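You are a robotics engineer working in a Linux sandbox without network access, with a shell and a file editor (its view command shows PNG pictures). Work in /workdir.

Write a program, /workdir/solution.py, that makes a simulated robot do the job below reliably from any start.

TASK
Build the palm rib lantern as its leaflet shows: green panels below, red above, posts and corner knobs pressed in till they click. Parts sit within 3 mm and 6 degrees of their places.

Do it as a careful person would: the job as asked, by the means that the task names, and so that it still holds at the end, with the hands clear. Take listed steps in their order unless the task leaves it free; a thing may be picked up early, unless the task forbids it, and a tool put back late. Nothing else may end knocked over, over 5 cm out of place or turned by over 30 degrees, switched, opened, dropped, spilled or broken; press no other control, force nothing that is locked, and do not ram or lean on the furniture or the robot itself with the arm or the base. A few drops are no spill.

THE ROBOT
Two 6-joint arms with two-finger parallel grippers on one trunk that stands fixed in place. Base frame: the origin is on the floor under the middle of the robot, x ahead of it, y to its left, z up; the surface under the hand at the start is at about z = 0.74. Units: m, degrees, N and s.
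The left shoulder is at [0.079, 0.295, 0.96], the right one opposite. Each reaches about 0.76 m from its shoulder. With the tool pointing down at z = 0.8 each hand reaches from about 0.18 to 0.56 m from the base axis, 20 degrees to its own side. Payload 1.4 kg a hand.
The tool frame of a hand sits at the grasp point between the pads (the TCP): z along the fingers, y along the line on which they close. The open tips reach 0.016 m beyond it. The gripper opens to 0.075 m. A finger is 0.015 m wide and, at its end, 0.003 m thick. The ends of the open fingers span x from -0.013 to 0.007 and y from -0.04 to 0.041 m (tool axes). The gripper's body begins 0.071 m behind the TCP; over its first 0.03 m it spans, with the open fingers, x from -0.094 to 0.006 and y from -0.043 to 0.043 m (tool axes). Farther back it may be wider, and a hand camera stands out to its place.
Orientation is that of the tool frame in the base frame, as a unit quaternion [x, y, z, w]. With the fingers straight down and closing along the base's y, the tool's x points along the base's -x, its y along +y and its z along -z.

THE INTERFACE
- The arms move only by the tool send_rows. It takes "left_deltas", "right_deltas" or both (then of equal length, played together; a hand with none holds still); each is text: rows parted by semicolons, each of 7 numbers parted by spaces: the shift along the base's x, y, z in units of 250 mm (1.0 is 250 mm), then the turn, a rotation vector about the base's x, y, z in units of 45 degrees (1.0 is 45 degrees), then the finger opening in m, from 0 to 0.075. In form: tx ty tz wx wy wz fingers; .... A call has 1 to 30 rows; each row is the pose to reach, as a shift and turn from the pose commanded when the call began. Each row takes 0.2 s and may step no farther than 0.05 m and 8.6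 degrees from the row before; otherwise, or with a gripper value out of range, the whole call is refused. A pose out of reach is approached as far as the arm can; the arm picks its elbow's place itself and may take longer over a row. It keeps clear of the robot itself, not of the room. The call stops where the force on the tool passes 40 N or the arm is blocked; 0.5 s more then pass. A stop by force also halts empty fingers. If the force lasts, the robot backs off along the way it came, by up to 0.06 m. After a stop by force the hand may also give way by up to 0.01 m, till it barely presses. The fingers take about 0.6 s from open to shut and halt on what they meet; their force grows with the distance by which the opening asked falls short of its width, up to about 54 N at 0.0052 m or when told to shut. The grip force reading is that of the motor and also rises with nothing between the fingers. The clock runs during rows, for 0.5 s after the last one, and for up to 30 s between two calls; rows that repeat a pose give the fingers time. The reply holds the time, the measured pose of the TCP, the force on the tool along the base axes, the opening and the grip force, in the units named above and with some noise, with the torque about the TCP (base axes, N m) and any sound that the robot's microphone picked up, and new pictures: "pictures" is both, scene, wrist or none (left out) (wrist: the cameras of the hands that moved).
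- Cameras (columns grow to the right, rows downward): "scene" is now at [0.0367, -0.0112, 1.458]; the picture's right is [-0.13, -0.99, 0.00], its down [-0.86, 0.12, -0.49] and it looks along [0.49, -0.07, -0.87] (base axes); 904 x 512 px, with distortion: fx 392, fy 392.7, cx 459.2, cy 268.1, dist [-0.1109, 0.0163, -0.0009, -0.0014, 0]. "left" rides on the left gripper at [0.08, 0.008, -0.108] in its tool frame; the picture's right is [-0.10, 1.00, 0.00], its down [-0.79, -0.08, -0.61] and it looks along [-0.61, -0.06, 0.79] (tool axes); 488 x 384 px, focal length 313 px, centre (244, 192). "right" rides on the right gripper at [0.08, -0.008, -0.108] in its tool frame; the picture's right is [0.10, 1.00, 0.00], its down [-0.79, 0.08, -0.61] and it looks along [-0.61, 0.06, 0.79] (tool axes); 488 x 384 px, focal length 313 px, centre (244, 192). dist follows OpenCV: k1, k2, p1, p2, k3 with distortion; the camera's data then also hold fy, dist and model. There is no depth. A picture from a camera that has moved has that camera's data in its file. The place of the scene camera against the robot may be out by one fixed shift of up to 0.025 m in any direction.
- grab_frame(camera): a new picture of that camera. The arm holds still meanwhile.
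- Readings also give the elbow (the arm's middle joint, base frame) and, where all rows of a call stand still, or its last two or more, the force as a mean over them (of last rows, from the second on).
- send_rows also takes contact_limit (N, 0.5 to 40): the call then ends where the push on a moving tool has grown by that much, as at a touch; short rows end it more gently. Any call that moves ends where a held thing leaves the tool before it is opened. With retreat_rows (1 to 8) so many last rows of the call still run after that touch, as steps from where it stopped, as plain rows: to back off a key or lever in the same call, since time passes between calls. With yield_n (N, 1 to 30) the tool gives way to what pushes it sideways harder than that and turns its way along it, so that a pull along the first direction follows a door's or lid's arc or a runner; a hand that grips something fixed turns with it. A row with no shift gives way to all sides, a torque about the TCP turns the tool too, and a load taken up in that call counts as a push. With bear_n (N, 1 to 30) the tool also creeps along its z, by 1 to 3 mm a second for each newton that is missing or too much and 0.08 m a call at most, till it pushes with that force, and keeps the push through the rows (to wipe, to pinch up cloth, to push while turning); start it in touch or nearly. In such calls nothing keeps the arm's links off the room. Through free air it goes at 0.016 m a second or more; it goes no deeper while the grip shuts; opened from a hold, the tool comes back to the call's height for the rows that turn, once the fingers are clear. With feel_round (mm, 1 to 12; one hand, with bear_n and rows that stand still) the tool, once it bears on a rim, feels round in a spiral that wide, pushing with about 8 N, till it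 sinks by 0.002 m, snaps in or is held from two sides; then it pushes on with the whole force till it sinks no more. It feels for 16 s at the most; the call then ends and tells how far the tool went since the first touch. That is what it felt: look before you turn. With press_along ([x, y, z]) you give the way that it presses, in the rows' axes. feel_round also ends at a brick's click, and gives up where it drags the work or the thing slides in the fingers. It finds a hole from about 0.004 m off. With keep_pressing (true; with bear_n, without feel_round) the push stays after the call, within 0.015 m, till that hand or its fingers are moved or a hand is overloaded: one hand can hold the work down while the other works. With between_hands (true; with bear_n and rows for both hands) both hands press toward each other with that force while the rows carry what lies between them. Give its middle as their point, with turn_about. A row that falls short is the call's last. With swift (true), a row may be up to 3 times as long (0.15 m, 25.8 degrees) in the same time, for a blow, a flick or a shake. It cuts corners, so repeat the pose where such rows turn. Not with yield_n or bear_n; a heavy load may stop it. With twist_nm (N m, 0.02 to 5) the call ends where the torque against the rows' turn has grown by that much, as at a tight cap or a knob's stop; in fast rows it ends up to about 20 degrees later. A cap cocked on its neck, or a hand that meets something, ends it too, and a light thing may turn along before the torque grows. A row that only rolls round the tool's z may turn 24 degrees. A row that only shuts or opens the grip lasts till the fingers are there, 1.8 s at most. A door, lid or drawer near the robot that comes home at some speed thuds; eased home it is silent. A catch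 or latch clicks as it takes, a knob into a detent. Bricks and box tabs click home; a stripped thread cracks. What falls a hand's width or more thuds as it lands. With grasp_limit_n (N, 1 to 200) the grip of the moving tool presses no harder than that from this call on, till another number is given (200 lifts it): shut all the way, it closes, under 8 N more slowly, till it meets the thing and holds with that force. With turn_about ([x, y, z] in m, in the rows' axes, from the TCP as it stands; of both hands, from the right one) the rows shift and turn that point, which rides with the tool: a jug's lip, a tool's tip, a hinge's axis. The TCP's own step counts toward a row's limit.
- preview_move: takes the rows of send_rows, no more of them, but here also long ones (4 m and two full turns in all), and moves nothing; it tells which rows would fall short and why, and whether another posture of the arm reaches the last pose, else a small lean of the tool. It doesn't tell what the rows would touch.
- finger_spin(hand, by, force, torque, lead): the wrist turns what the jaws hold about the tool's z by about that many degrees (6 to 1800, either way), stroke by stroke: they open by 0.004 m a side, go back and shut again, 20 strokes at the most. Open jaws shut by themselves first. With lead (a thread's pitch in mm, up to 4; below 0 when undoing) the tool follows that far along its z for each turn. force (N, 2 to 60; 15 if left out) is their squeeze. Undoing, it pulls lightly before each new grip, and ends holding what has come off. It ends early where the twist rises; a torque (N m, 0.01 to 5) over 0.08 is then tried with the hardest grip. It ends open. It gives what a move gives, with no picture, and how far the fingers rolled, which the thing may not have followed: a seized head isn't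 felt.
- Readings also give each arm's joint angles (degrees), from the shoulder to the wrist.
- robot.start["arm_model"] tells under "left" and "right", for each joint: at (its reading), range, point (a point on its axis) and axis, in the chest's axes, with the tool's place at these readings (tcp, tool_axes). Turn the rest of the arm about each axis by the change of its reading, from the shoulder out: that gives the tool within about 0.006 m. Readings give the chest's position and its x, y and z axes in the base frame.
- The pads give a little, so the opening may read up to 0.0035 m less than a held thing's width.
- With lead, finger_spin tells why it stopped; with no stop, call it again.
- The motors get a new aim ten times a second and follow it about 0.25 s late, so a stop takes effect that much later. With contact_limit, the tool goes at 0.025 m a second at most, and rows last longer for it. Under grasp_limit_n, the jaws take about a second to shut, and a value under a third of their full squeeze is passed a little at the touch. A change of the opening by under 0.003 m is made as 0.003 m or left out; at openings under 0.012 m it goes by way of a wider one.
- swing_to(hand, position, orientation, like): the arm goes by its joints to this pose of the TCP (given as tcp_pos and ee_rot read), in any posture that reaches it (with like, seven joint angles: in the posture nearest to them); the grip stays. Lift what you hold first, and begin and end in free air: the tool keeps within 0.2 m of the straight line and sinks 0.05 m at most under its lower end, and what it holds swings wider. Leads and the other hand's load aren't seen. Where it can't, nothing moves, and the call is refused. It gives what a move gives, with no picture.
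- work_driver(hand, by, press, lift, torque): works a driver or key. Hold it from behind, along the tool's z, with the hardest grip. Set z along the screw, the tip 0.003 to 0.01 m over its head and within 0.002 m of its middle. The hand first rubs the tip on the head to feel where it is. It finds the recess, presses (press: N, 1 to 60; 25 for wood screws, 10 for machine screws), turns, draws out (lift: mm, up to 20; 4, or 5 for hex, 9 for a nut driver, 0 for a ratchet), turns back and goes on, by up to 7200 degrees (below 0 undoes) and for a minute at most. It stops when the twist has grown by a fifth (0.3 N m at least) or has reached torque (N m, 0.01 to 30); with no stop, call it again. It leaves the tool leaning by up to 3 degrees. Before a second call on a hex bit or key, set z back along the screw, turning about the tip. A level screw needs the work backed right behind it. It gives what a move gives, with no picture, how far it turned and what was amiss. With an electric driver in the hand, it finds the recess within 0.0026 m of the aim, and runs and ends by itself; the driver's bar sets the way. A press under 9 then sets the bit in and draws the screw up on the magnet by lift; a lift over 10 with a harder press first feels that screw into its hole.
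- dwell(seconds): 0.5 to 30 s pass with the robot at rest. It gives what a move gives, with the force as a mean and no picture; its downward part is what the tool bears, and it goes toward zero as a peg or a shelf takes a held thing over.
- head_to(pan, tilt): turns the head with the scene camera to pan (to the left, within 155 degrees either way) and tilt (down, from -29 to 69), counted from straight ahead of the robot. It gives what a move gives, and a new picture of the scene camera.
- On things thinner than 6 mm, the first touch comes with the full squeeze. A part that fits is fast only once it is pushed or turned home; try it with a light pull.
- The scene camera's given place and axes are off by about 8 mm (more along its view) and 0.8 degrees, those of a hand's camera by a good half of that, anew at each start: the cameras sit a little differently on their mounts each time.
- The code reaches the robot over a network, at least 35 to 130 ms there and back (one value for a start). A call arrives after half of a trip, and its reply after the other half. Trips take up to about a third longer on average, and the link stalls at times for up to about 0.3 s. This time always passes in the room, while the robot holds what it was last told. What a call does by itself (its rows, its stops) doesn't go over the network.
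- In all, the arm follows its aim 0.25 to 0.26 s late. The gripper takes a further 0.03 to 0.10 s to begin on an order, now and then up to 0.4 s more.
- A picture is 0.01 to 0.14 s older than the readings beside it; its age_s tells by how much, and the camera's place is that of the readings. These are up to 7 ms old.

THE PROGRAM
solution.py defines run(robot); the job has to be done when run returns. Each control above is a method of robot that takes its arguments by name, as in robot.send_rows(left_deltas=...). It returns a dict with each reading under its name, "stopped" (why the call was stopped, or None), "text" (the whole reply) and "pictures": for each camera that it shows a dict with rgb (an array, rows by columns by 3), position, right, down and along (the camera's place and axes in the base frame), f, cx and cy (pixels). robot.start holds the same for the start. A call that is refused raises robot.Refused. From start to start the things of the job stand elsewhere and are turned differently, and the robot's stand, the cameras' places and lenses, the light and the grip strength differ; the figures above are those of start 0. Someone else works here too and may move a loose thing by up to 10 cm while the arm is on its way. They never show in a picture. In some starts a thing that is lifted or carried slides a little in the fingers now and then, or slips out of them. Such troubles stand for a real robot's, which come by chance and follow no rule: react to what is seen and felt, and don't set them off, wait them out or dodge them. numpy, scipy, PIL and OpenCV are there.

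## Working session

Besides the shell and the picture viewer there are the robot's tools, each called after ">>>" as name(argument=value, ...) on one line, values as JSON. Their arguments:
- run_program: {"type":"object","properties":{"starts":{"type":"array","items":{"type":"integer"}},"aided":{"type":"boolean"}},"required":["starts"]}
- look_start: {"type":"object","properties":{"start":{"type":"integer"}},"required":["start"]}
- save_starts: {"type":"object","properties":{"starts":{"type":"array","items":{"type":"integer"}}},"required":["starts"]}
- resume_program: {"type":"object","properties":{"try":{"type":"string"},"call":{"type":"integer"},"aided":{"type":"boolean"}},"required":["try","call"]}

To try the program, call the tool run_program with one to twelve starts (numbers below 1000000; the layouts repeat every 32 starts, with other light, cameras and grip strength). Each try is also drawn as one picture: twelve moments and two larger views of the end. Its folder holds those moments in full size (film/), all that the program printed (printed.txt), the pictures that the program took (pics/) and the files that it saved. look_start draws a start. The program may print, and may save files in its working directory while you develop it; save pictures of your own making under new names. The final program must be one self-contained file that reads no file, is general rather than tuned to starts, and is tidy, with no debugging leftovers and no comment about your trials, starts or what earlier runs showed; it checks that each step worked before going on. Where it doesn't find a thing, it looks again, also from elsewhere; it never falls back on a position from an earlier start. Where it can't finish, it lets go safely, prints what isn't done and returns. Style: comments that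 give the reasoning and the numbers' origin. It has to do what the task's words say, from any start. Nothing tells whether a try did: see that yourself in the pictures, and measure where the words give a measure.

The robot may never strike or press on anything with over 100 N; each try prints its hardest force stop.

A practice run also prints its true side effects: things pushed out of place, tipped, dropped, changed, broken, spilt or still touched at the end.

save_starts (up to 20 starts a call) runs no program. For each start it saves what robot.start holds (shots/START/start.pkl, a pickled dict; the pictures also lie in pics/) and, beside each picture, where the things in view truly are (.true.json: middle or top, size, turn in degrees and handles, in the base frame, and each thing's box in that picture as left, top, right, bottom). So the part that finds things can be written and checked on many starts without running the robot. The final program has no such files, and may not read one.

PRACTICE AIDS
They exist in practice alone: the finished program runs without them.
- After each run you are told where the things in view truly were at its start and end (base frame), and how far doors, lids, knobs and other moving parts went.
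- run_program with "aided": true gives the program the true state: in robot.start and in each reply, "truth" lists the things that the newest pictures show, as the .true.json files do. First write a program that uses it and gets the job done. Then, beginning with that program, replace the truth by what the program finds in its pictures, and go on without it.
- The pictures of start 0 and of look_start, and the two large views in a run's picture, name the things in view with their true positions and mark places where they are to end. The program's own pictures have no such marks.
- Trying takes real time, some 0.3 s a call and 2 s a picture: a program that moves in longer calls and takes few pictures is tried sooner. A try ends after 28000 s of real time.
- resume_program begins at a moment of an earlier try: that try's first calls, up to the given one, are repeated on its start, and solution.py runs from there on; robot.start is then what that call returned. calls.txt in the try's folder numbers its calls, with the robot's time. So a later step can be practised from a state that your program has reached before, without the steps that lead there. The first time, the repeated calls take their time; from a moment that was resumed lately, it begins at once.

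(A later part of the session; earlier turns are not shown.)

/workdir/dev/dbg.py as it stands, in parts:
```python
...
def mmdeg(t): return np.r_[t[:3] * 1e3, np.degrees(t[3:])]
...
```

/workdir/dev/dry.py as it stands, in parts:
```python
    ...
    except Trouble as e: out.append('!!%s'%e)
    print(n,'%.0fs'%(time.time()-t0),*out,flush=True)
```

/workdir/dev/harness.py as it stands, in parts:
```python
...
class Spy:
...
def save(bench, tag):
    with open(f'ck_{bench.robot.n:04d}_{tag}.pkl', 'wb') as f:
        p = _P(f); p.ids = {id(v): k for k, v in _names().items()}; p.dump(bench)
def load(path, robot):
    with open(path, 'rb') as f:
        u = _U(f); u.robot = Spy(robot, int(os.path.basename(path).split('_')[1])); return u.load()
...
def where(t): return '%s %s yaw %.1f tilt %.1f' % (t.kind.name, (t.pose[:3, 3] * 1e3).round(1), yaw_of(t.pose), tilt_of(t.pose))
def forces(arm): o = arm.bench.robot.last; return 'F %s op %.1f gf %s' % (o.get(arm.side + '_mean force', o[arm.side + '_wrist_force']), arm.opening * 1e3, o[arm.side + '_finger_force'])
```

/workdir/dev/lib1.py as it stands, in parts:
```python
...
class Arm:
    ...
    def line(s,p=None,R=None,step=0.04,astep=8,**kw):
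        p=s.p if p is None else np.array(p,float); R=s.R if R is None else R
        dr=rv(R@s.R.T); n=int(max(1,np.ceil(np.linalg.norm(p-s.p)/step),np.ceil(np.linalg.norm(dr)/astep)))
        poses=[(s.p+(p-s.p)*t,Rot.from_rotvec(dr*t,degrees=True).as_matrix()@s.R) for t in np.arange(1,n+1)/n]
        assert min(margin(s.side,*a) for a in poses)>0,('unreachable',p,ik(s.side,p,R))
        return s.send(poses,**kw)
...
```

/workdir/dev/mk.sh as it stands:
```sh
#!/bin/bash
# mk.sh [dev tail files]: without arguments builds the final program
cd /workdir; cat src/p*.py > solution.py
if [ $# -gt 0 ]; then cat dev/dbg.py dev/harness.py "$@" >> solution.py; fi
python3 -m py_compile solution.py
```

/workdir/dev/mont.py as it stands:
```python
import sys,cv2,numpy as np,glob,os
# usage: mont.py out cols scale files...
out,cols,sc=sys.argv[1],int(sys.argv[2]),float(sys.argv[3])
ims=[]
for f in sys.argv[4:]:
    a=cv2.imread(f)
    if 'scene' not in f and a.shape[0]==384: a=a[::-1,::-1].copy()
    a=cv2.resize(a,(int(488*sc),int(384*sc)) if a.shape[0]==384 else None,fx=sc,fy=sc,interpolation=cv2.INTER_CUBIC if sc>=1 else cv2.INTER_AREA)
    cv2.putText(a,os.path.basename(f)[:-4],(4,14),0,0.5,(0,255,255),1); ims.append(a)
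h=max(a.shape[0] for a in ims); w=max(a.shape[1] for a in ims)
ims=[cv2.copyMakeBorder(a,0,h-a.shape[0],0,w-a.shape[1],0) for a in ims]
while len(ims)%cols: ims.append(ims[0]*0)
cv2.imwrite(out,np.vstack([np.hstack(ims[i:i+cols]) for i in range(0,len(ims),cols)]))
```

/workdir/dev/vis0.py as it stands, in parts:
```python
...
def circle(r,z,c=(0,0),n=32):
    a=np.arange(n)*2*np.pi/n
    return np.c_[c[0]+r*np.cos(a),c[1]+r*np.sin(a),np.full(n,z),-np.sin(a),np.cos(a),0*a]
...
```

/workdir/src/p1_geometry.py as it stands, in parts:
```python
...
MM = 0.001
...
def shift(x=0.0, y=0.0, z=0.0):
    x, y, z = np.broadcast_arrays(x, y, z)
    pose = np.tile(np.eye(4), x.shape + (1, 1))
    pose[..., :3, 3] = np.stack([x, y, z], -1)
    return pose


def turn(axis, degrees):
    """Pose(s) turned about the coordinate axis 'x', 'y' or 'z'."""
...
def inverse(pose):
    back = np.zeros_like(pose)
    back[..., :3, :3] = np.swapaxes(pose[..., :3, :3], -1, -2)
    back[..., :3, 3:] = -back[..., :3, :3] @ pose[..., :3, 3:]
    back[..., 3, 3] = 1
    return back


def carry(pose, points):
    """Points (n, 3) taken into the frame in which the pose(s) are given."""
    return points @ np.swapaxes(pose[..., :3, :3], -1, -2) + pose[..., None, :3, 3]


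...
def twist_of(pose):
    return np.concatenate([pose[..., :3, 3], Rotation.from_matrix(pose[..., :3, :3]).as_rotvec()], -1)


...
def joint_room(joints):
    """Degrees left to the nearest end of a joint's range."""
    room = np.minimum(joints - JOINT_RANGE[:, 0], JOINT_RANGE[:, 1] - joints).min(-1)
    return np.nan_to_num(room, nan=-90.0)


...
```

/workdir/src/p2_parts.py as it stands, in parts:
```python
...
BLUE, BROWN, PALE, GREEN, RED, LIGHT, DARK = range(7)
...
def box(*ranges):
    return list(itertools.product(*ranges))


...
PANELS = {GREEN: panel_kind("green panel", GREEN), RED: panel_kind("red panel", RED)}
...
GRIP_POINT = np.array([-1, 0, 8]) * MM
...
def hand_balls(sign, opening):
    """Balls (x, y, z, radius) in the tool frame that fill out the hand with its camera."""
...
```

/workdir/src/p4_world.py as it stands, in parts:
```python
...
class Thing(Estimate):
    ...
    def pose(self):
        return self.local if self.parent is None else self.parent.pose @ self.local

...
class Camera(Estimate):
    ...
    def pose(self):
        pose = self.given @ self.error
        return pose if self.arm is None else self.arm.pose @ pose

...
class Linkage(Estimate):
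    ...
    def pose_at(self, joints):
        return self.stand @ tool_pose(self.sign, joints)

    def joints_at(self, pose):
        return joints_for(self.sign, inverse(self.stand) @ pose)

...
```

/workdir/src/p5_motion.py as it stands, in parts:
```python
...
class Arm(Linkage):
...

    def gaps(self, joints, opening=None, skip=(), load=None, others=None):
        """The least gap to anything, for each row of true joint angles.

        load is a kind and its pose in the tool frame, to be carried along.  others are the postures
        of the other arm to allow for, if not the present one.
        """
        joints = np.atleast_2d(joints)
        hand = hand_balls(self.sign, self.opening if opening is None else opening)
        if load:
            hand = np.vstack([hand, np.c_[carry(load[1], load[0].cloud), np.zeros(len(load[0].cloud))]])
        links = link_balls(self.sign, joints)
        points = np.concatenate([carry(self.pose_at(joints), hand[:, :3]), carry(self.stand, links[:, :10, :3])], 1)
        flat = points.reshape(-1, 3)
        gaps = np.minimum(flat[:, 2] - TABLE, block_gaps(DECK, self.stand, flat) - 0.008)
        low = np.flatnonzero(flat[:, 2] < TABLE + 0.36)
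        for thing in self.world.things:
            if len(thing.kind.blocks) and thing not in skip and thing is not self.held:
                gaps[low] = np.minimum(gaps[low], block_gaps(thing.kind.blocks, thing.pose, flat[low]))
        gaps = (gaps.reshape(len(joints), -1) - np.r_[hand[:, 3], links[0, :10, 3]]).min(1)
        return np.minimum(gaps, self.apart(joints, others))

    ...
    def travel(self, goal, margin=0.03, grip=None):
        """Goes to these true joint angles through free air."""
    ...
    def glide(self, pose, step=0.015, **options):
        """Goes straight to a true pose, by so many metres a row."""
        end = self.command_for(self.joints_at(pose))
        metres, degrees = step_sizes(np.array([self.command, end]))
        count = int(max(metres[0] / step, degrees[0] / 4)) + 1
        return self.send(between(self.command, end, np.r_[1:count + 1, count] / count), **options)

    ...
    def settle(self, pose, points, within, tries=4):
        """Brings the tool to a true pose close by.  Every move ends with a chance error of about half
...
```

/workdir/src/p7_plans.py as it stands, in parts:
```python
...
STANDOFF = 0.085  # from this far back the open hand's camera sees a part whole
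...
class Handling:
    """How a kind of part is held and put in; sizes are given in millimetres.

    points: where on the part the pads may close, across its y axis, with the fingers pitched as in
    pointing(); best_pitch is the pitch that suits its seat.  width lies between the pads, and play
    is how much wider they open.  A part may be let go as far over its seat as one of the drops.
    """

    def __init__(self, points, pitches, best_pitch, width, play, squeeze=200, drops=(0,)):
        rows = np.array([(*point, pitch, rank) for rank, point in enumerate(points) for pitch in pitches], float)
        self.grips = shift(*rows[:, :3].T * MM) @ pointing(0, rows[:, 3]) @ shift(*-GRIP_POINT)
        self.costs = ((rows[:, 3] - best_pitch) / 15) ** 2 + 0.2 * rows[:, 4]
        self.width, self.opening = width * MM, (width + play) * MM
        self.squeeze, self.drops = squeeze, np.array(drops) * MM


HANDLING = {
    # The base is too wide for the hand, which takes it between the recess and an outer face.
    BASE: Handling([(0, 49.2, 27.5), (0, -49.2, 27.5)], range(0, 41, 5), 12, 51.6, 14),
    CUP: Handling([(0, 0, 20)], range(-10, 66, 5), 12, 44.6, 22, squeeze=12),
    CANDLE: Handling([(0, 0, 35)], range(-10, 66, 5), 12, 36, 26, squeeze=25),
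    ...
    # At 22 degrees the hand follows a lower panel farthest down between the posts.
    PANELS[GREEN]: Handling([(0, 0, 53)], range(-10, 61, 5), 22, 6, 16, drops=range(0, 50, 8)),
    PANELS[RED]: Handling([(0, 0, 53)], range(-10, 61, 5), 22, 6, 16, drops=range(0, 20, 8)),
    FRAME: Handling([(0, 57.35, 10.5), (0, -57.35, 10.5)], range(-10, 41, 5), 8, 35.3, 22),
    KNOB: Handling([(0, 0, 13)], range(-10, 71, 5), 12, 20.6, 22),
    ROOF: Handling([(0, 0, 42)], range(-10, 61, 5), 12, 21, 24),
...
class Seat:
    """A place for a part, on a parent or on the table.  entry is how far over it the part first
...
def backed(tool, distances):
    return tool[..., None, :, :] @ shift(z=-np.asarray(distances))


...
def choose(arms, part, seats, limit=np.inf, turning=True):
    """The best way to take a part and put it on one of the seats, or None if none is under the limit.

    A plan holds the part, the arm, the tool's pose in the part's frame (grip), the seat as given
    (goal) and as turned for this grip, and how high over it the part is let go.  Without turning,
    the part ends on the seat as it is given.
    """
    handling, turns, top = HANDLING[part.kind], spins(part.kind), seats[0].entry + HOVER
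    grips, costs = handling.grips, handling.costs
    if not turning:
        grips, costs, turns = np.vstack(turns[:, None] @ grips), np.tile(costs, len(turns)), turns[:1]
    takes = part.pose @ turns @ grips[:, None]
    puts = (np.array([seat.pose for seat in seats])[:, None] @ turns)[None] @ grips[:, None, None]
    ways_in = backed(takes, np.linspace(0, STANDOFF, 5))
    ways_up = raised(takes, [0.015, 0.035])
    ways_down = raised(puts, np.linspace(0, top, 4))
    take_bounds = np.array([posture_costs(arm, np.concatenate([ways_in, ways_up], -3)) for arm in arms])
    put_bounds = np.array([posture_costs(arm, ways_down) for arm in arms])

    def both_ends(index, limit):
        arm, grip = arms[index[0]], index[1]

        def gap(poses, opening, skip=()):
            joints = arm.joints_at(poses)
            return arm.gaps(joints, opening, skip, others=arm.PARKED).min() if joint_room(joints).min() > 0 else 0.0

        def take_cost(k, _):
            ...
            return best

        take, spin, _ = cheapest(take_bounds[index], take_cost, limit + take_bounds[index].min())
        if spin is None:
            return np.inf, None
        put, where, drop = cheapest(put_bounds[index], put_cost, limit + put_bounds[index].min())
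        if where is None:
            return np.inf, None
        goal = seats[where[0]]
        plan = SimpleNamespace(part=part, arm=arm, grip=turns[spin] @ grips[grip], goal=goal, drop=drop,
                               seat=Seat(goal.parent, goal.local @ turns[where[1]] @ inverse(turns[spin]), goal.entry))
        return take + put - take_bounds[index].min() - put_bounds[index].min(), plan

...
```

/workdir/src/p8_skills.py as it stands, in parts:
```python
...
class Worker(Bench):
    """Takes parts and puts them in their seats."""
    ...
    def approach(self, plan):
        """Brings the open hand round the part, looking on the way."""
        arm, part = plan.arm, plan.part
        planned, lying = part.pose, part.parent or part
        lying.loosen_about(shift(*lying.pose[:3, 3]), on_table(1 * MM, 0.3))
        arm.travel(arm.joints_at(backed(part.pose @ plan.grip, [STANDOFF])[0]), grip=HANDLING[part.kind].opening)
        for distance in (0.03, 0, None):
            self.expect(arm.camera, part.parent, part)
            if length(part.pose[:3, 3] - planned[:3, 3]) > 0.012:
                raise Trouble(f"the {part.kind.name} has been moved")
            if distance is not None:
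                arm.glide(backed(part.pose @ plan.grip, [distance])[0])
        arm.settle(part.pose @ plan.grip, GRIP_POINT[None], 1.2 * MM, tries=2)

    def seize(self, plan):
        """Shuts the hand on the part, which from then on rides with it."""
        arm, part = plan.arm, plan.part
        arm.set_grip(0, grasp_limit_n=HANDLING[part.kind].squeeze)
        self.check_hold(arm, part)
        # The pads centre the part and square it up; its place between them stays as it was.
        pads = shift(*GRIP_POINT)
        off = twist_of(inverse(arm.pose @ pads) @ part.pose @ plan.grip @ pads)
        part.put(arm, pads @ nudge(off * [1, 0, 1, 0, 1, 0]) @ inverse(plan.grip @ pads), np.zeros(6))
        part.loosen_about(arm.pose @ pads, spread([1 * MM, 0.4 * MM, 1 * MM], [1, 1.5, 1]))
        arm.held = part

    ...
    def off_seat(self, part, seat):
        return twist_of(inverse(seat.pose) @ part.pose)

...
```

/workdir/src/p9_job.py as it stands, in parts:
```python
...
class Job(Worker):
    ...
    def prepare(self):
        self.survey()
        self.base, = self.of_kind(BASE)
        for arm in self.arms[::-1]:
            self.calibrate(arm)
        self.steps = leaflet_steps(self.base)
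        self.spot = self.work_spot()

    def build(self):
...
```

```bash
cd /workdir; python3 - <<'E'
import re
p='src/p5_motion.py'; s=open(p).read()
s=s.replace('''    def gaps(self, joints, opening=None, skip=(), load=None, others=None):
        """The least gap to anything, for each row of true joint angles.

        load is a kind and its pose in the tool frame, to be carried along.  others are the postures
        of the other arm to allow for, if not the present one.
        """''','''    def gaps(self, joints, opening=None, skip=(), load=None, others=None, higher=0.0):
        """The least gap to anything, for each row of true joint angles and with the arm so much higher.

        load is a kind and its pose in the tool frame, to be carried along.  others are the postures
        of the other arm to allow for, if not the present one.
        """''')
s=s.replace("flat = points.reshape(-1, 3)\n","flat = points.reshape(-1, 3) + higher * Z\n")
open(p,'w').write(s)

p='src/p7_plans.py'; s=open(p).read()
s=s.replace('''    is how much wider they open.  A part may be let go as far over its seat as one of the drops.
    """

    def __init__(self, points, pitches, best_pitch, width, play, squeeze=200, drops=(0,)):''','''    is how much wider they open.  A part may be let go as far over its seat as one of the drops, and
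    the shutting pads may tip it by one of the leans.
    """

    def __init__(self, points, pitches, best_pitch, width, play, squeeze=200, drops=(0,), leans=(0,)):''')
s=s.replace('''        self.squeeze, self.drops = squeeze, np.array(drops) * MM
''','''        self.squeeze, self.drops = squeeze, np.array(drops) * MM
        self.leans = shift(z=12 * MM) @ turn("x", leans) @ shift(z=-12 * MM)
        self.lean_costs = np.abs(leans) / 5
''')
s=s.replace("CUP: Handling([(0, 0, 20)], range(-10, 66, 5), 12, 44.6, 22, squeeze=12),","CUP: Handling([(0, 0, 20)], range(-10, 56, 5), 12, 44.6, 22, squeeze=12, drops=(0, 3)),")
s=s.replace('''    PANELS[GREEN]: Handling([(0, 0, 53)], range(-10, 61, 5), 22, 6, 16, drops=range(0, 50, 8)),
    PANELS[RED]: Handling([(0, 0, 53)], range(-10, 61, 5), 22, 6, 16, drops=range(0, 20, 8)),''','''    # The rack's slots let a panel lean by 9 degrees, and each degree adds 4 mm to the reach.
    PANELS[GREEN]: Handling([(0, 0, 53)], range(-10, 61, 5), 22, 6, 22, drops=range(0, 50, 8), leans=(0, 7, -7)),
    PANELS[RED]: Handling([(0, 0, 53)], range(-10, 61, 5), 22, 6, 22, drops=range(0, 20, 8), leans=(0, 7, -7)),''')
s=s.replace("KNOB: Handling([(0, 0, 13)], range(-10, 71, 5), 12, 20.6, 22),","KNOB: Handling([(0, 0, 13), (0, 0, 16), (-3, 0, 19)], [*range(-10, 51, 5), 52, 54], 12, 20.6, 22),")
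s=s.replace('''    A plan holds the part, the arm, the tool's pose in the part's frame (grip), the seat as given
    (goal) and as turned for this grip, and how high over it the part is let go.  Without turning,
    the part ends on the seat as it is given.''','''    A plan holds the part, the arm, the tool's pose in the part's frame before the pads shut (take)
    and after (grip), the seat as given (goal) and as turned for this grip, and how high over it the
    part is let go.  Without turning, the part ends on the seat as it is given.''')
s=s.replace('''    takes = part.pose @ turns @ grips[:, None]
''','''    tipped = np.vstack(handling.leans[:, None] @ turns)
    takes = part.pose @ tipped @ grips[:, None]
''')
s=s.replace('''    put_bounds = np.array(''','''    take_bounds += np.repeat(handling.lean_costs, len(turns))
    put_bounds = np.array(''')
s=s.replace('''            joints = arm.joints_at(poses)
            return arm.gaps(joints, opening, skip, others=arm.PARKED).min() if joint_room(joints).min() > 0 else 0.0
''','''            """Brushing what lies under the hand does no harm, so room below it counts fourfold."""
            joints = arm.joints_at(poses)
            least = arm.gaps(joints, opening, skip, others=arm.PARKED).min() if joint_room(joints).min() > 0 else 0.0
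            if not 0 < least < 0.012:
                return least
            return min(4 * least, arm.gaps(joints, opening, skip, others=arm.PARKED, higher=9 * MM).min())
''')
s=s.replace('''        goal = seats[where[0]]
        plan = SimpleNamespace(part=part, arm=arm, grip=turns[spin] @ grips[grip], goal=goal, drop=drop,
                               seat=Seat(goal.parent, goal.local @ turns[where[1]] @ inverse(turns[spin]), goal.entry))''','''        goal, turned = seats[where[0]], turns[spin[0] % len(turns)]
        plan = SimpleNamespace(part=part, arm=arm, take=tipped[spin] @ grips[grip], grip=turned @ grips[grip], goal=goal,
                               seat=Seat(goal.parent, goal.local @ turns[where[1]] @ inverse(turned), goal.entry), drop=drop)''')
open(p,'w').write(s)

p='src/p8_skills.py'; s=open(p).read()
s=s.replace("arm.travel(arm.joints_at(backed(part.pose @ plan.grip, [STANDOFF])[0])","arm.travel(arm.joints_at(backed(part.pose @ plan.take, [STANDOFF])[0])")
s=s.replace("arm.glide(backed(part.pose @ plan.grip, [distance])[0])","arm.glide(backed(part.pose @ plan.take, [distance])[0])")
s=s.replace("arm.settle(part.pose @ plan.grip, GRIP_POINT[None]","arm.settle(part.pose @ plan.take, GRIP_POINT[None]")
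s=s.replace("off = twist_of(inverse(arm.pose @ pads) @ part.pose @ plan.grip @ pads)","off = twist_of(inverse(arm.pose @ pads) @ part.pose @ plan.take @ pads)")
open(p,'w').write(s)
E
cat >> dev/dbg.py <<'E'
def topview(b, name=None, arms=(), s=700):
    im = np.full((int(.9 * s), int(1.4 * s), 3), 255, np.uint8)
    uv = lambda P: np.c_[(.65 - P[:, 1]) * s, (.9 - P[:, 0]) * s].astype(np.int32)
    for k in range(10): cv2.line(im, (0, int(k * .1 * s)), (2000, int(k * .1 * s)), (225, 225, 225))
    for k in range(15): cv2.line(im, (int((k * .1 + .05) * s), 0), (int((k * .1 + .05) * s), 2000), (225, 225, 225))
    for t in b.things:
        for r in t.kind.blocks:
            cv2.polylines(im, [cv2.convexHull(uv(carry(t.pose, r[:3] + np.array(box(*[(-h, h) for h in r[3:6]])))))], True, (0, 0, 200) if t.kind.name == 'wall' else (0, 120, 0) if t.kind.name[0] == 'g' else (0, 0, 0))
    cv2.line(im, (0, int((.9 - .152) * s)), (2000, int((.9 - .152) * s)), (200, 0, 0))
    for arm, j in arms:
        for p in uv(carry(arm.pose_at(j), hand_balls(arm.sign, .04)[:, :3])): cv2.circle(im, tuple(p), 1, (200, 0, 200))
    if name: cv2.imwrite(name, im)
    return im
E
sed -i "s/^    print(n,'%.0fs'/    topview(b,'\/tmp\/top%d.png'%n); print(n,'%.0fs'/" dev/dry.py
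cat > dev/dryall.sh <<'E'
#!/bin/bash
cd /workdir; export OMP_NUM_THREADS=1 OPENBLAS_NUM_THREADS=1
python3 dev/dry.py 0 1 2 3 4 5 6 7 > /tmp/d1.txt 2>&1 &
python3 dev/dry.py 8 9 10 11 14 16 28 29 > /tmp/d2.txt 2>&1; wait; cat /tmp/d1.txt /tmp/d2.txt
E
chmod +x dev/dryall.sh; dev/dryall.sh
```

```text
0 5s rooR:0.2/10>479,-540 basL:0.2/10>340,0 cupL:0.1/10 canL:0.0/10 posR:0.6/20 posR:0.2/15 posR:0.4/15 posR:1.0/20 greL:1.7/25/d8 greL:1.5/20/d8 greL:2.7/25/d8 greL:1.9/25/d8 redL:1.3/25 redL:1.2/20 redL:1.6/25 redL:2.5/20 topR:1.0/5 knoL:0.4/15 knoR:0.1/15 knoL:0.1/10 knoR:4.3/40 rooR:0.3/15
1 6s rooR:0.1/15>519,-540 knoL:0.0/10>279,140 basL:0.3/10>340,0 cupL:2.5/35/d3 canL:1.0/25 posR:0.6/20 posR:0.5/20 posR:0.2/15 posR:0.2/15 greL:1.9/25/d8 greL:1.4/20/d8 greL:2.1/25/d8 greL:2.3/20/d8 redL:1.4/25 redL:0.9/20 redL:1.7/25 redL:2.2/20 topR:1.1/5 knoR:0.4/20 knoR:0.8/10 knoR:1.7/30 knoR:1.4/25 rooR:0.3/15
2 3s knoR:0.0/10>399,-379 basL:0.4/15>350,0 cupL:0.1/10 canR:0.7/10 posR:1.2/25 posR:0.9/25 posR:1.7/30 posR:2.9/35 greL:1.9/25/d8 greL:1.5/20/d8 greL:3.8/25/d8 greL:2.7/20/d8 redL:1.9/25 redL:0.9/20 redL:2.0/30 redL:2.8/20 topR:1.1/5 knoR:0.4/20 knoR:0.1/15 knoR:6.3/45 rooR:0.4/15
3 7s rooR:0.1/10>559,-299 canL:0.0/10>339,220 knoL:0.0/10>339,300 knoL:0.0/10>299,440 basL:0.2/10>350,0 cupL:1.6/30/d3 canL:0.0/10 posR:1.1/25 posR:1.7/30 posR:2.8/30 posR:4.3/40 greL:1.8/25/d8 greL:1.4/20/d8 greL:3.7/25/d8 greL:2.7/20/d8 redL:1.6/25 redL:0.8/20 redL:1.6/30 redL:2.6/20 topR:1.0/5 knoL:0.1/15 knoL:0.4/20 knoR:2.4/20 knoL:2.7/35 rooR:0.4/15
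4 7s rooR:0.0/15>399,-540 knoR:0.0/10>299,-159 knoR:0.0/10>479,-79 knoL:0.0/10>419,220 basL:0.3/15>350,0 cupL:0.1/10 canL:0.0/10 posR:1.1/25 posR:1.7/30 posR:2.6/30 posR:4.0/35 greL:1.8/25/d8 greL:1.4/20/d8 greL:3.7/25/d8 greL:2.8/25/d8 redL:1.6/25 redL:0.8/20 redL:1.6/30 redL:2.6/20 topR:1.0/5 knoL:0.1/15 knoR:0.2/10 knoL:0.1/15 rooR:0.4/15
5 31s rooR:0.0/10>479,-540 basL:0.3/10>340,15 cupL:0.4/10 canR:0.0/10 posR:0.5/15 posR:0.2/15 posR:0.2/15 posR:0.2/15 greL:1.7/25/d8 greL:1.3/20/d8 greL:2.2/25/d8 greL:1.5/20/d8 redR:0.8/30 redL:0.9/20 redL:1.6/25 redL:1.0/20 topR:1.2/5 knoR:0.4/20 knoR:0.1/15 knoL:6.6/45 !!no knob can be reached [[188.0, -247.0]] rooR:0.4/15
6 33s rooR:0.2/10>479,-560 canL:0.0/10>299,160 cupR:0.0/10>419,-179 basR:0.5/10>320,-45 cupR:0.1/10 canL:0.0/10 posR:0.5/20 posR:0.4/20 posR:0.4/15 posR:0.3/15 greL:1.6/25/d8 greL:1.3/20/d8 greL:4.6/25/d8 greL:2.8/20/d8 redL:1.1/25 redL:1.5/25 redL:3.2/30 redL:1.0/20 topR:0.9/5 knoR:0.1/15 knoL:2.1/25 !!no knob can be reached [[565.0, -197.0]] rooR:0.3/15
7 3s basR:0.3/10>340,-30 cupR:0.1/10 canR:0.0/10 posR:0.3/15 posR:0.2/15 posR:0.2/15 posR:0.2/15 greL:1.8/25/d8 greL:1.2/20/d8 greL:3.8/25/d8 greL:1.4/20/d8 redR:0.7/25 redL:0.8/20 redL:2.8/30 redL:1.0/20 topR:0.9/5 knoL:0.4/15 knoR:0.1/10 knoR:0.5/20 rooR:0.3/15
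8 4s knoL:0.0/10>299,160 basL:0.3/10>350,0 cupL:0.1/10 canL:8.3/55 posR:1.1/25 posR:0.9/25 posR:0.8/20 posR:1.9/30 greL:2.1/25/d8 greL:1.3/20/d8 greL:3.5/25/d8 greL:2.9/20/d8 redL:1.6/25 redL:0.9/20 redL:2.8/25 redL:2.5/20 topR:1.0/5 knoL:0.2/10 knoR:0.1/15 knoR:0.1/15 knoR:5.2/45 rooR:0.4/15
9 5s rooR:0.1/10>399,-459 basL:0.4/10>310,-15 cupL:0.1/10 canL:0.0/10 posR:0.5/20 posR:0.5/20 posR:0.3/15 posR:0.3/15 greL:1.6/25/d8 greL:1.4/20/d8 greL:2.7/25/d8 greL:2.2/20/d8 redL:1.2/25 redL:1.0/20 redL:1.9/30 redL:1.8/20 topR:0.8/5 knoL:0.2/10 knoR:0.1/10 knoR:0.8/5 rooR:0.2/15
10 13s rooR:0.1/10>379,-439 knoL:0.0/10>319,200 basL:0.2/15>340,30 cupL:0.1/10 canL:0.2/10 posR:0.6/20 posR:0.5/15 posR:0.2/15 posR:0.2/15 greL:1.5/25/d8 greL:1.4/20/d8 greL:1.8/25/d8 greL:1.1/20/d8 redL:1.4/25 redL:1.0/20 redL:1.0/25 redL:0.7/20 topR:1.4/5 knoL:0.1/10 knoR:1.5/10 !!no knob can be reached [[672.0, -3.0]] rooR:0.4/15
11 4s rooR:0.1/10>499,-459 basL:0.4/10>340,-30 cupR:0.1/10 canL:0.0/10 posR:0.6/20 posR:0.4/20 posR:0.2/15 posR:0.3/15 greL:2.1/25/d8 greL:1.4/20/d8 greL:3.5/30/d24 greL:2.3/20/d8 redL:1.6/25 redL:1.0/20 redL:2.2/30 redL:2.2/20 topR:0.9/5 knoL:0.3/15 knoR:0.1/10 knoL:1.0/25 rooR:0.2/15
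14 81s knoR:0.0/10>479,-379 basR:0.3/10>320,45 !!no cup can be reached [[193.0, 78.0]] canL:4.4/10 posR:0.5/20 posR:0.2/10 posR:1.7/30 posR:1.5/20 greL:1.7/20/d8 greL:1.3/20/d8 greL:1.6/20/d8 greL:3.5/20/d8 redL:1.3/25 redL:0.9/20 redL:1.2/20 redL:2.8/15 topR:1.3/5 knoL:0.5/20 knoR:0.1/15 knoR:0.1/15 knoR:6.8/40 rooL:1.9/20
16 6s canR:0.0/10>319,-159 knoR:0.0/10>339,-299 knoL:0.0/10>299,440 basL:0.2/10>350,0 !!no cup can be reached [[701.0, 265.0]] canR:0.0/10 posR:1.1/25 posR:1.0/25 posR:1.7/30 posR:2.5/30 greL:1.9/25/d8 greL:1.6/20/d8 greL:3.5/25/d8 greL:2.9/20/d8 redL:1.5/25 redL:1.1/20 redL:2.0/30 redL:3.1/15 topR:1.0/5 knoR:0.4/20 knoL:0.4/20 knoL:2.6/35 !!no knob can be reached [[766.0, -272.0]] rooL:0.4/15
28 6s rooR:0.1/10>379,-520 cupL:0.0/10>299,440 knoL:0.0/15>399,200 knoL:0.0/10>339,300 knoL:1.4/25>399,200 knoL:0.0/10>299,360 basL:0.2/15>350,15 cupL:0.0/10 canL:0.0/10 posR:1.3/25 posR:1.7/30 posR:2.7/35 posR:4.2/40 greL:1.7/25/d8 greL:1.4/20/d8 greL:3.4/25/d8 greL:2.6/20/d8 redL:1.6/25 redL:0.8/20 redL:1.5/25 redL:2.6/20 topR:1.3/5 knoL:0.1/15 knoR:0.2/15 knoR:0.4/20 knoL:0.1/15 rooR:0.5/15
29 43s basL:0.3/10>360,45 cupL:1.7/30/d3 canL:1.2/5 posR:1.3/25 posR:0.3/10 posR:0.2/15 posR:0.2/10 greL:2.0/25/d8 greL:1.0/20/d8 greL:2.0/20/d8 greL:1.5/20/d8 redL:1.5/25 redL:1.0/20 redL:1.0/25 redL:1.2/15 topR:1.8/10 knoL:0.1/15 knoR:0.3/15 knoL:3.6/5 knoR:4.1/40 !!no roof can be reached [[205.0, -90.0]]
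```

```bash
cd /workdir; cat > dev/x4.py <<'E'

# ---- whole job with checkpoints before each move
CK = None
VERBOSE = True
def tell(p): return '%s %s cost %.1f pitch %d drop %d' % (p.part.kind.name, p.arm.side, p.cost, round(np.degrees(np.arccos(-p.grip[2, 2]))), round(p.drop * 1e3)) + ' from %d,%d' % tuple(p.part.pose[:2, 3] * 1e3) + ' to %d,%d' % tuple(p.goal.pose[:2, 3] * 1e3)
_over = Job.overlook
def _spy_over(self):
    save(self, 'step'); _over(self)
    if self.lost: print('  lost:', [t.kind.name for t in self.lost])
Job.overlook = _spy_over
_carry = Worker.carry_out
def _spy_carry(self, plan):
    print('== #%d t=%.0f real=%.0f' % (self.robot.n, self.robot.t, time.time() - self.robot.t0), tell(plan)); sys.stdout.flush()
    _carry(self, plan)
    print('   done, off seat', mmdeg(self.off_seat(plan.part, plan.seat)))
Worker.carry_out = _spy_carry
_lower = Worker.lower
def _spy_lower(self, plan, height, push=0.0, circle=0.0):
    r = _lower(self, plan, height, push, circle)
    if VERBOSE: print('     lower #%d to %.1f push %.1f circle %.0f ->' % (self.robot.n, height * 1e3, push, circle * 1e3), mmdeg(self.off_seat(plan.part, plan.seat)), forces(plan.arm))
    return r
Worker.lower = _spy_lower
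_hold = Worker.check_hold
def _spy_hold(self, arm, part):
    if VERBOSE: print('     hold #%d' % self.robot.n, forces(arm) if arm.side + '_wrist_force' in self.robot.last else '')
    return _hold(self, arm, part)
Worker.check_hold = _spy_hold
def run(robot):
    if CK: job = load(glob.glob(CK)[0], robot); job.robot = job.robot if isinstance(job.robot, Spy) else None
    else:
        job = Job(Spy(robot)); job.prepare()
    try: job.build()
    finally: save(job, 'end')
import glob
E
dev/mk.sh dev/x4.py
```

```text
(no output)
```

>>> run_program(starts=[0], aided=true)

```text
start 0: the program crashed; ended at 444 s after 160 calls; force stops 0; side effects: none; picture: runs/025_start0/film.png
truly, at the start (base frame, m): lantern base middle [0.534, 0.07, 0.752], turned 92.0 degrees; candle cup middle [0.294, 0.237, 0.751], turned 137.0 degrees; battery candle middle [0.288, 0.161, 0.771], turned -117.0 degrees; green woven panel middle [0.385, 0.419, 0.776], turned -90.0 degrees; green woven panel middle [0.435, 0.291, 0.776], turned -90.0 degrees; green woven panel middle [0.535, 0.419, 0.776], turned -90.0 degrees; green woven panel middle [0.485, 0.291, 0.776], turned -90.0 degrees; red woven panel middle [0.435, 0.419, 0.776], turned -90.0 degrees; red woven panel middle [0.385, 0.291, 0.776], turned -90.0 degrees; red woven panel middle [0.485, 0.419, 0.776], turned -90.0 degrees; red woven panel middle [0.535, 0.291, 0.776], turned -90.0 degrees; top frame middle [0.416, -0.385, 0.745], turned -151.0 degrees; lantern roof middle [0.38, -0.051, 0.765], turned -97.0 degrees; grooved post middle [0.55, -0.085, 0.829], turned -90.0 degrees; corner knob middle [0.324, -0.148, 0.752], turned -127.0 degrees; grooved post middle [0.55, -0.135, 0.829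], turned -90.0 degrees
truly, at the end (base frame, m): lantern base middle [0.357, 0.008, 0.752], turned 92.0 degrees; candle cup middle [0.356, 0.008, 0.767], turned 107.0 degrees; battery candle middle [0.356, 0.008, 0.791], turned -132.0 degrees; green woven panel middle [0.385, 0.419, 0.776], turned -90.0 degrees; green woven panel middle [0.435, 0.291, 0.776], turned -90.0 degrees; green woven panel middle [0.535, 0.419, 0.776], turned -90.0 degrees; green woven panel middle [0.485, 0.291, 0.776], turned -90.0 degrees; red woven panel middle [0.435, 0.419, 0.776], turned -90.0 degrees; red woven panel middle [0.385, 0.291, 0.776], turned -90.0 degrees; red woven panel middle [0.485, 0.419, 0.776], turned -90.0 degrees; red woven panel middle [0.535, 0.291, 0.776], turned -90.0 degrees; top frame middle [0.416, -0.385, 0.745], turned -151.0 degrees; lantern roof middle [0.534, -0.512, 0.765], turned 173.0 degrees; grooved post middle [0.55, -0.085, 0.829], turned -90.0 degrees; corner knob middle [0.324, -0.148, 0.752], turned -127.0 degrees; grooved post middle [0.55, -0.135, 0.829], turned -90.0 degrees
1.0] [-0.2 -0.4  0.5 -0.3 -0.3 -0.1] | base [1.0] [-0.6 -0.4  0.3  0.   0.1 -0.2]
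     hold #135 F [-0.8, 0.7, -0.8] op 34.9 gf 21.9
  look #136 right | candle [0.61, 0.64] [ 0.3 -0.5  1.2 -0.2 -0.3  0.1] | base [0.89] [-0.6  0.4  0.1  0.1  0.1  0.1]
  look #137 left | candle [0.93] [-1.   0.3 -0.5  0.2  0.3  0.2] | base [1.0] [-0.5 -0.5 -0.1 -0.  -0.1 -0.1]
     lower #139 to 13.0 push 0.0 circle 0 -> [ 0.41 -1.08 13.75 -0.14  0.07  0.02] F [2.2, -1.7, 0.3] op 34.9 gf 21.5
     lower #140 to 3.0 push 0.0 circle 0 -> [-0.43  0.4   2.26  0.1   0.16  0.08] F [-1.5, 0.8, 0.4] op 34.9 gf 22.2
     lower #141 to 0.0 push 0.0 circle 0 -> [-0.3   0.04  0.98 -0.03  0.06  0.07] F [-0.6, 0.7, 0.4] op 34.9 gf 21.2
     lower #142 to 0.0 push 2.5 circle 0 -> [-0.83 -0.33  0.58  0.1  -0.08 -0.28] F [-1.6, 3.1, 2.5] op 34.9 gf 21.3
  look #146 right | candle [0.62, 0.92] [  3.5  -0.4 -24.7  -1.6   1.6  -0. ] | base [0.88] [ 0.3  0.  -0.3 -0.1 -0.  -0.1]
  look #147 left | candle [None]  | base [1.0] [-0.4 -0.4  0.2 -0.  -0.  -0.1]
Trouble: the candle sits 25 mm off its seat.
Trouble: no candle can be reached.
Trouble: no candle can be reached.
Traceback (most recent call last):
  File "solution.py", line 1925, in persist
    plan = next_move()
  File "solution.py", line 1951, in next_move
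    return self.next_for(kind, free) if free else None
           ~~~~~~~~~~~~~^^^^^^^^^^^^
  File "solution.py", line 1903, in next_for
    raise Trouble(f"no {kind.name} can be reached")
<run_path>.Trouble: no candle can be reached

During handling of the above exception, another exception occurred:

Traceback (most recent call last):
  File "solution.py", line 2081, in run
    try: job.build()
         ~~~~~~~~~^^
  File "solution.py", line 1954, in build
    self.persist(kind, next_move)
    ~~~~~~~~~~~~^^^^^^^^^^^^^^^^^
  File "solution.py", line 1934, in persist
    self.tidy_up()
    ~~~~~~~~~~~~^^
  File "solution.py", line 1913, in tidy_up
    arm.glide(backed(arm.pose, [0.03])[0])
    ~~~~~~~~~^^^^^^^^^^^^^^^^^^^^^^^^^^^^^
  File "solution.py", line 1109, in glide
    end = self.command_for(self.joints_at(pose))
  File "solution.py", line 1085, in command_for
    raise Trouble(f"out of the {self.side} arm's reach")
<run_path>.Trouble: out of the left arm's reach
```

```bash
cd /workdir; cat runs/025_start0/printed.txt | cut -c1-220 | head -120
```

```text
  look #6 right | base [0.99] [ 3.5  0.5 15.9 -0.1 -4.4 -0.1]
  look #8 right | post rack [0.89] [ 2.7  3.2  2.3 -0.5 -0.6  0.9]
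  look #10 right | top frame [0.99] [ 1.3  4.4 -1.1 -0.1 -0.1  0.3]
  look #12 right | base [0.99] [ 1.7  0.8  0.1  0.2 -0.1  0.1]
  look #14 right | post rack [1.0] [-0.5 -0.5  0.2  0.  -0.   0.2]
  look #16 right | top frame [0.99] [-0.4 -2.5  0.2 -0.   0.1 -0.1]
  look #19 right | base [0.99] [-0.4 -2.1 -0.6  0.1  0.   0.1]
  look #21 right | post rack [0.97] [ 0.8 -1.3 -0.3  0.   0.1 -0.1]
  look #24 left | base [0.98] [  4.6  -3.8 -15.2   1.7   1.    0.9]
  look #26 left | panel rack [0.91] [-5.6 -3.8 -4.2  0.7  0.3  0.1]
  look #28 left | base [1.0] [-0.5  0.3 -0.7 -0.2  0.  -0.1]
  look #30 left | panel rack [0.96] [-0.7  0.5 -0.1  0.2  0.4  0.1]
  look #32 left | base [1.0] [ 0.7  0.4  0.7  0.2 -0.1  0.1]
  look #34 left | panel rack [0.95] [ 0.7  0.2  0.2  0.1 -0.1  0.1]
  look #36 left | base [1.0] [-1.8  0.2 -0.7  0.1  0.1 -0. ]
  look #38 left | panel rack [1.0] [ 0.8  1.1  0.5 -0.  -0.2  0. ]
== #40 t=122 real=108 roof right cost 0.2 pitch 10 drop 0 from 374,-54 to 519,-520
  look #42 right | roof [0.96] [-0.3  0.8  1.3  0.2 -0.   0.3]
  look #44 right | roof [0.94] [ 0.1  0.1  0.4  0.1 -0.1 -0.1]
  look #46 right | roof [0.91] [-0.   0.2  0.3  0.1  0.1  0.1]
     hold #48 F [-0.82, -1.13, -0.09] op 20.5 gf 53.5
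     hold #49 F [-0.8, -0.3, -1.5] op 20.5 gf 54.3
     hold #51 F [-6.5, 3.4, -0.3] op 20.5 gf 53.8
     hold #51 F [-6.5, 3.4, -0.3] op 20.5 gf 53.8
  look #52 right | roof [0.91] [ 0.4 -0.3  1.3  0.1 -0.2 -0.3]
     hold #55 F [7.3, -2.5, -0.3] op 20.5 gf 53.7
  look #56 right | roof [0.9] [ 0.1  0.6  0.1  1.  -0.1 -0. ]
     lower #61 to 0.0 push 0.0 circle 0 -> [ 0.54  0.49  0.02  0.07 -0.17 -0.08] F [9.3, -3.9, -0.9] op 20.5 gf 53.8
     lower #62 to 0.0 push 2.5 circle 0 -> [-0.63 -0.59 -1.42 -0.16  0.15  0.04] F [-3.3, 1.3, 0.9] op 20.5 gf 54.1
  look #66 right | roof [0.92] [ 0.5  0.5 -0.3  0.2 -0.1 -0.1]
   done, off seat [-0.93 -0.56 -0.01 -0.    0.01  0.13]
== #68 t=203 real=174 base left cost 0.3 pitch 10 drop 0 from 530,63 to 340,0
  look #70 left | base [1.0] [-0.5 -0.7 -0.6 -0.  -0.  -0.1]
  look #72 left | base [1.0] [ 0.2  0.5  0.7 -0.1  0.   0.1]
  look #74 left | base [1.0] [-0.1 -0.  -0.5  0.1 -0.1 -0.1]
     hold #77 F [0.52, -0.41, 0.15] op 50.9 gf 54.3
  look #82 left | base [1.0] [ 8.   3.5  1.  -0.1  0.1  0.7]
   done, off seat [ 8.78  4.72  0.01 -0.01  0.01  1.09]
== #85 t=240 real=203 cup left cost 0.1 pitch 10 drop 0 from 290,235 to 348,4
  look #87 left | cup [1.0] [ 0.  -0.5  0.4  0.1 -0.1 -0. ]
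  look #89 left | cup [0.91] [-0.3 -0.  -0.3  0.   0.   0. ]
  look #91 left | cup [0.98] [-0.1  0.6  0.   0.1  0.1  0. ]
     hold #94 F [-0.23, 0.54, 0.03] op 44.5 gf 7.4
     hold #95 F [0.0, -0.4, -2.3] op 44.5 gf 8.3
     hold #96 F [1.2, -1.5, 0.1] op 44.5 gf 8.2
     hold #97 F [-0.5, -1.1, 1.0] op 44.5 gf 8.4
  look #98 right | cup [0.48, None]  | base [0.96] [-0.3 -0.7 -0.4 -0.  -0.2  0.2]
  look #99 left | cup [0.86] [ 0.7 -0.9 -0.4 -0.5 -0.4  0. ] | base [1.0] [-0.4 -0.2  0.1 -0.1  0.1 -0. ]
     hold #102 F [-0.5, 0.6, -0.8] op 44.5 gf 8.0
  look #103 right | cup [0.47, None]  | base [0.98] [-0.1  0.3  0.1  0.1 -0.1  0.1]
  look #104 left | cup [0.88] [-0.2  0.1  0.2  0.2  0.2 -0. ] | base [1.0] [ 0.2  0.1  0.2  0.1 -0.1 -0. ]
     lower #109 to 3.0 push 0.0 circle 0 -> [ 0.41  0.39  3.53  0.04  0.06 -0.46] F [0.0, 0.0, -0.5] op 44.5 gf 8.4
     lower #110 to 0.0 push 0.0 circle 0 -> [ 0.88  0.26  1.05 -0.07 -0.06 -0.36] F [-0.3, 0.8, 0.3] op 44.5 gf 8.6
     lower #111 to 0.0 push 2.5 circle 0 -> [-0.59 -0.37 -0.7   0.21  0.33 -0.08] F [0.8, -0.6, 0.3] op 44.5 gf 7.7
  look #115 right | cup [0.85] [ 0.  -0.5  0.3  0.2  0.3 -0.1] | base [0.97] [ 0.  -0.6 -0.5 -0.1  0.2 -0.1]
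  look #116 left | cup [1.0] [-0.9 -0.4 -0.2 -0.4 -0.1  0. ] | base [0.99] [-0.4 -0.3 -0.1 -0.  -0.   0. ]
   done, off seat [-1.02 -0.07  0.68  0.08  0.11 -0.  ]
== #120 t=340 real=280 candle left cost 0.0 pitch 10 drop 0 from 283,158 to 349,4
  look #122 left | candle [1.0] [ 0.4 -0.5  0.3 -0.1 -0.1 -0. ]
  look #124 left | candle [1.0] [ 0.5  0.1 -0.2  0.1  0.  -0. ]
  look #126 left | candle [0.99] [-0.2 -0.1  0.2 -0.1 -0.   0. ]
     hold #128 F [-0.58, 0.39, 0.13] op 34.9 gf 21.4
     hold #129 F [0.3, -0.1, -1.2] op 34.9 gf 21.5
     hold #130 F [1.7, -0.4, -0.6] op 34.9 gf 21.7
     hold #131 F [0.0, 0.8, -0.2] op 34.9 gf 21.6
  look #132 right | candle [0.45, 0.47]  | base [0.9] [ 0.9  0.1  1.2  0.1 -0.4  0.1]
  look #133 left | candle [1.0] [-0.2 -0.4  0.5 -0.3 -0.3 -0.1] | base [1.0] [-0.6 -0.4  0.3  0.   0.1 -0.2]
     hold #135 F [-0.8, 0.7, -0.8] op 34.9 gf 21.9
  look #136 right | candle [0.61, 0.64] [ 0.3 -0.5  1.2 -0.2 -0.3  0.1] | base [0.89] [-0.6  0.4  0.1  0.1  0.1  0.1]
  look #137 left | candle [0.93] [-1.   0.3 -0.5  0.2  0.3  0.2] | base [1.0] [-0.5 -0.5 -0.1 -0.  -0.1 -0.1]
     lower #139 to 13.0 push 0.0 circle 0 -> [ 0.41 -1.08 13.75 -0.14  0.07  0.02] F [2.2, -1.7, 0.3] op 34.9 gf 21.5
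     lower #140 to 3.0 push 0.0 circle 0 -> [-0.43  0.4   2.26  0.1   0.16  0.08] F [-1.5, 0.8, 0.4] op 34.9 gf 22.2
     lower #141 to 0.0 push 0.0 circle 0 -> [-0.3   0.04  0.98 -0.03  0.06  0.07] F [-0.6, 0.7, 0.4] op 34.9 gf 21.2
     lower #142 to 0.0 push 2.5 circle 0 -> [-0.83 -0.33  0.58  0.1  -0.08 -0.28] F [-1.6, 3.1, 2.5] op 34.9 gf 21.3
  look #146 right | candle [0.62, 0.92] [  3.5  -0.4 -24.7  -1.6   1.6  -0. ] | base [0.88] [ 0.3  0.  -0.3 -0.1 -0.  -0.1]
  look #147 left | candle [None]  | base [1.0] [-0.4 -0.4  0.2 -0.  -0.  -0.1]
Trouble: the candle sits 25 mm off its seat.
Trouble: no candle can be reached.
Trouble: no candle can be reached.
Traceback (most recent call last):
  File "solution.py", line 1925, in persist
    plan = next_move()
  File "solution.py", line 1951, in next_move
    return self.next_for(kind, free) if free else None
           ~~~~~~~~~~~~~^^^^^^^^^^^^
  File "solution.py", line 1903, in next_for
    raise Trouble(f"no {kind.name} can be reached")
<run_path>.Trouble: no candle can be reached

During handling of the above exception, another exception occurred:

Traceback (most recent call last):
  File "solution.py", line 2081, in run
    try: job.build()
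         ~~~~~~~~~^^
  File "solution.py", line 1954, in build
    self.persist(kind, next_move)
    ~~~~~~~~~~~~^^^^^^^^^^^^^^^^^
  File "solution.py", line 1934, in persist
    self.tidy_up()
    ~~~~~~~~~~~~^^
  File "solution.py", line 1913, in tidy_up
    arm.glide(backed(arm.pose, [0.03])[0])
    ~~~~~~~~~^^^^^^^^^^^^^^^^^^^^^^^^^^^^^
  File "solution.py", line 1109, in glide
    end = self.command_for(self.joints_at(pose))
  File "solution.py", line 1085, in command_for
    raise Trouble(f"out of the {self.side} arm's reach")
<run_path>.Trouble: out of the left arm's reach
```

```bash
cd /workdir; python3 dev/mont.py /tmp/m.jpg 2 0.8 runs/025_start0/ov_0136.jpg runs/025_start0/ov_0137.jpg runs/025_start0/ov_0146.jpg runs/025_start0/ov_0147.jpg
```

```text
(no output)
```

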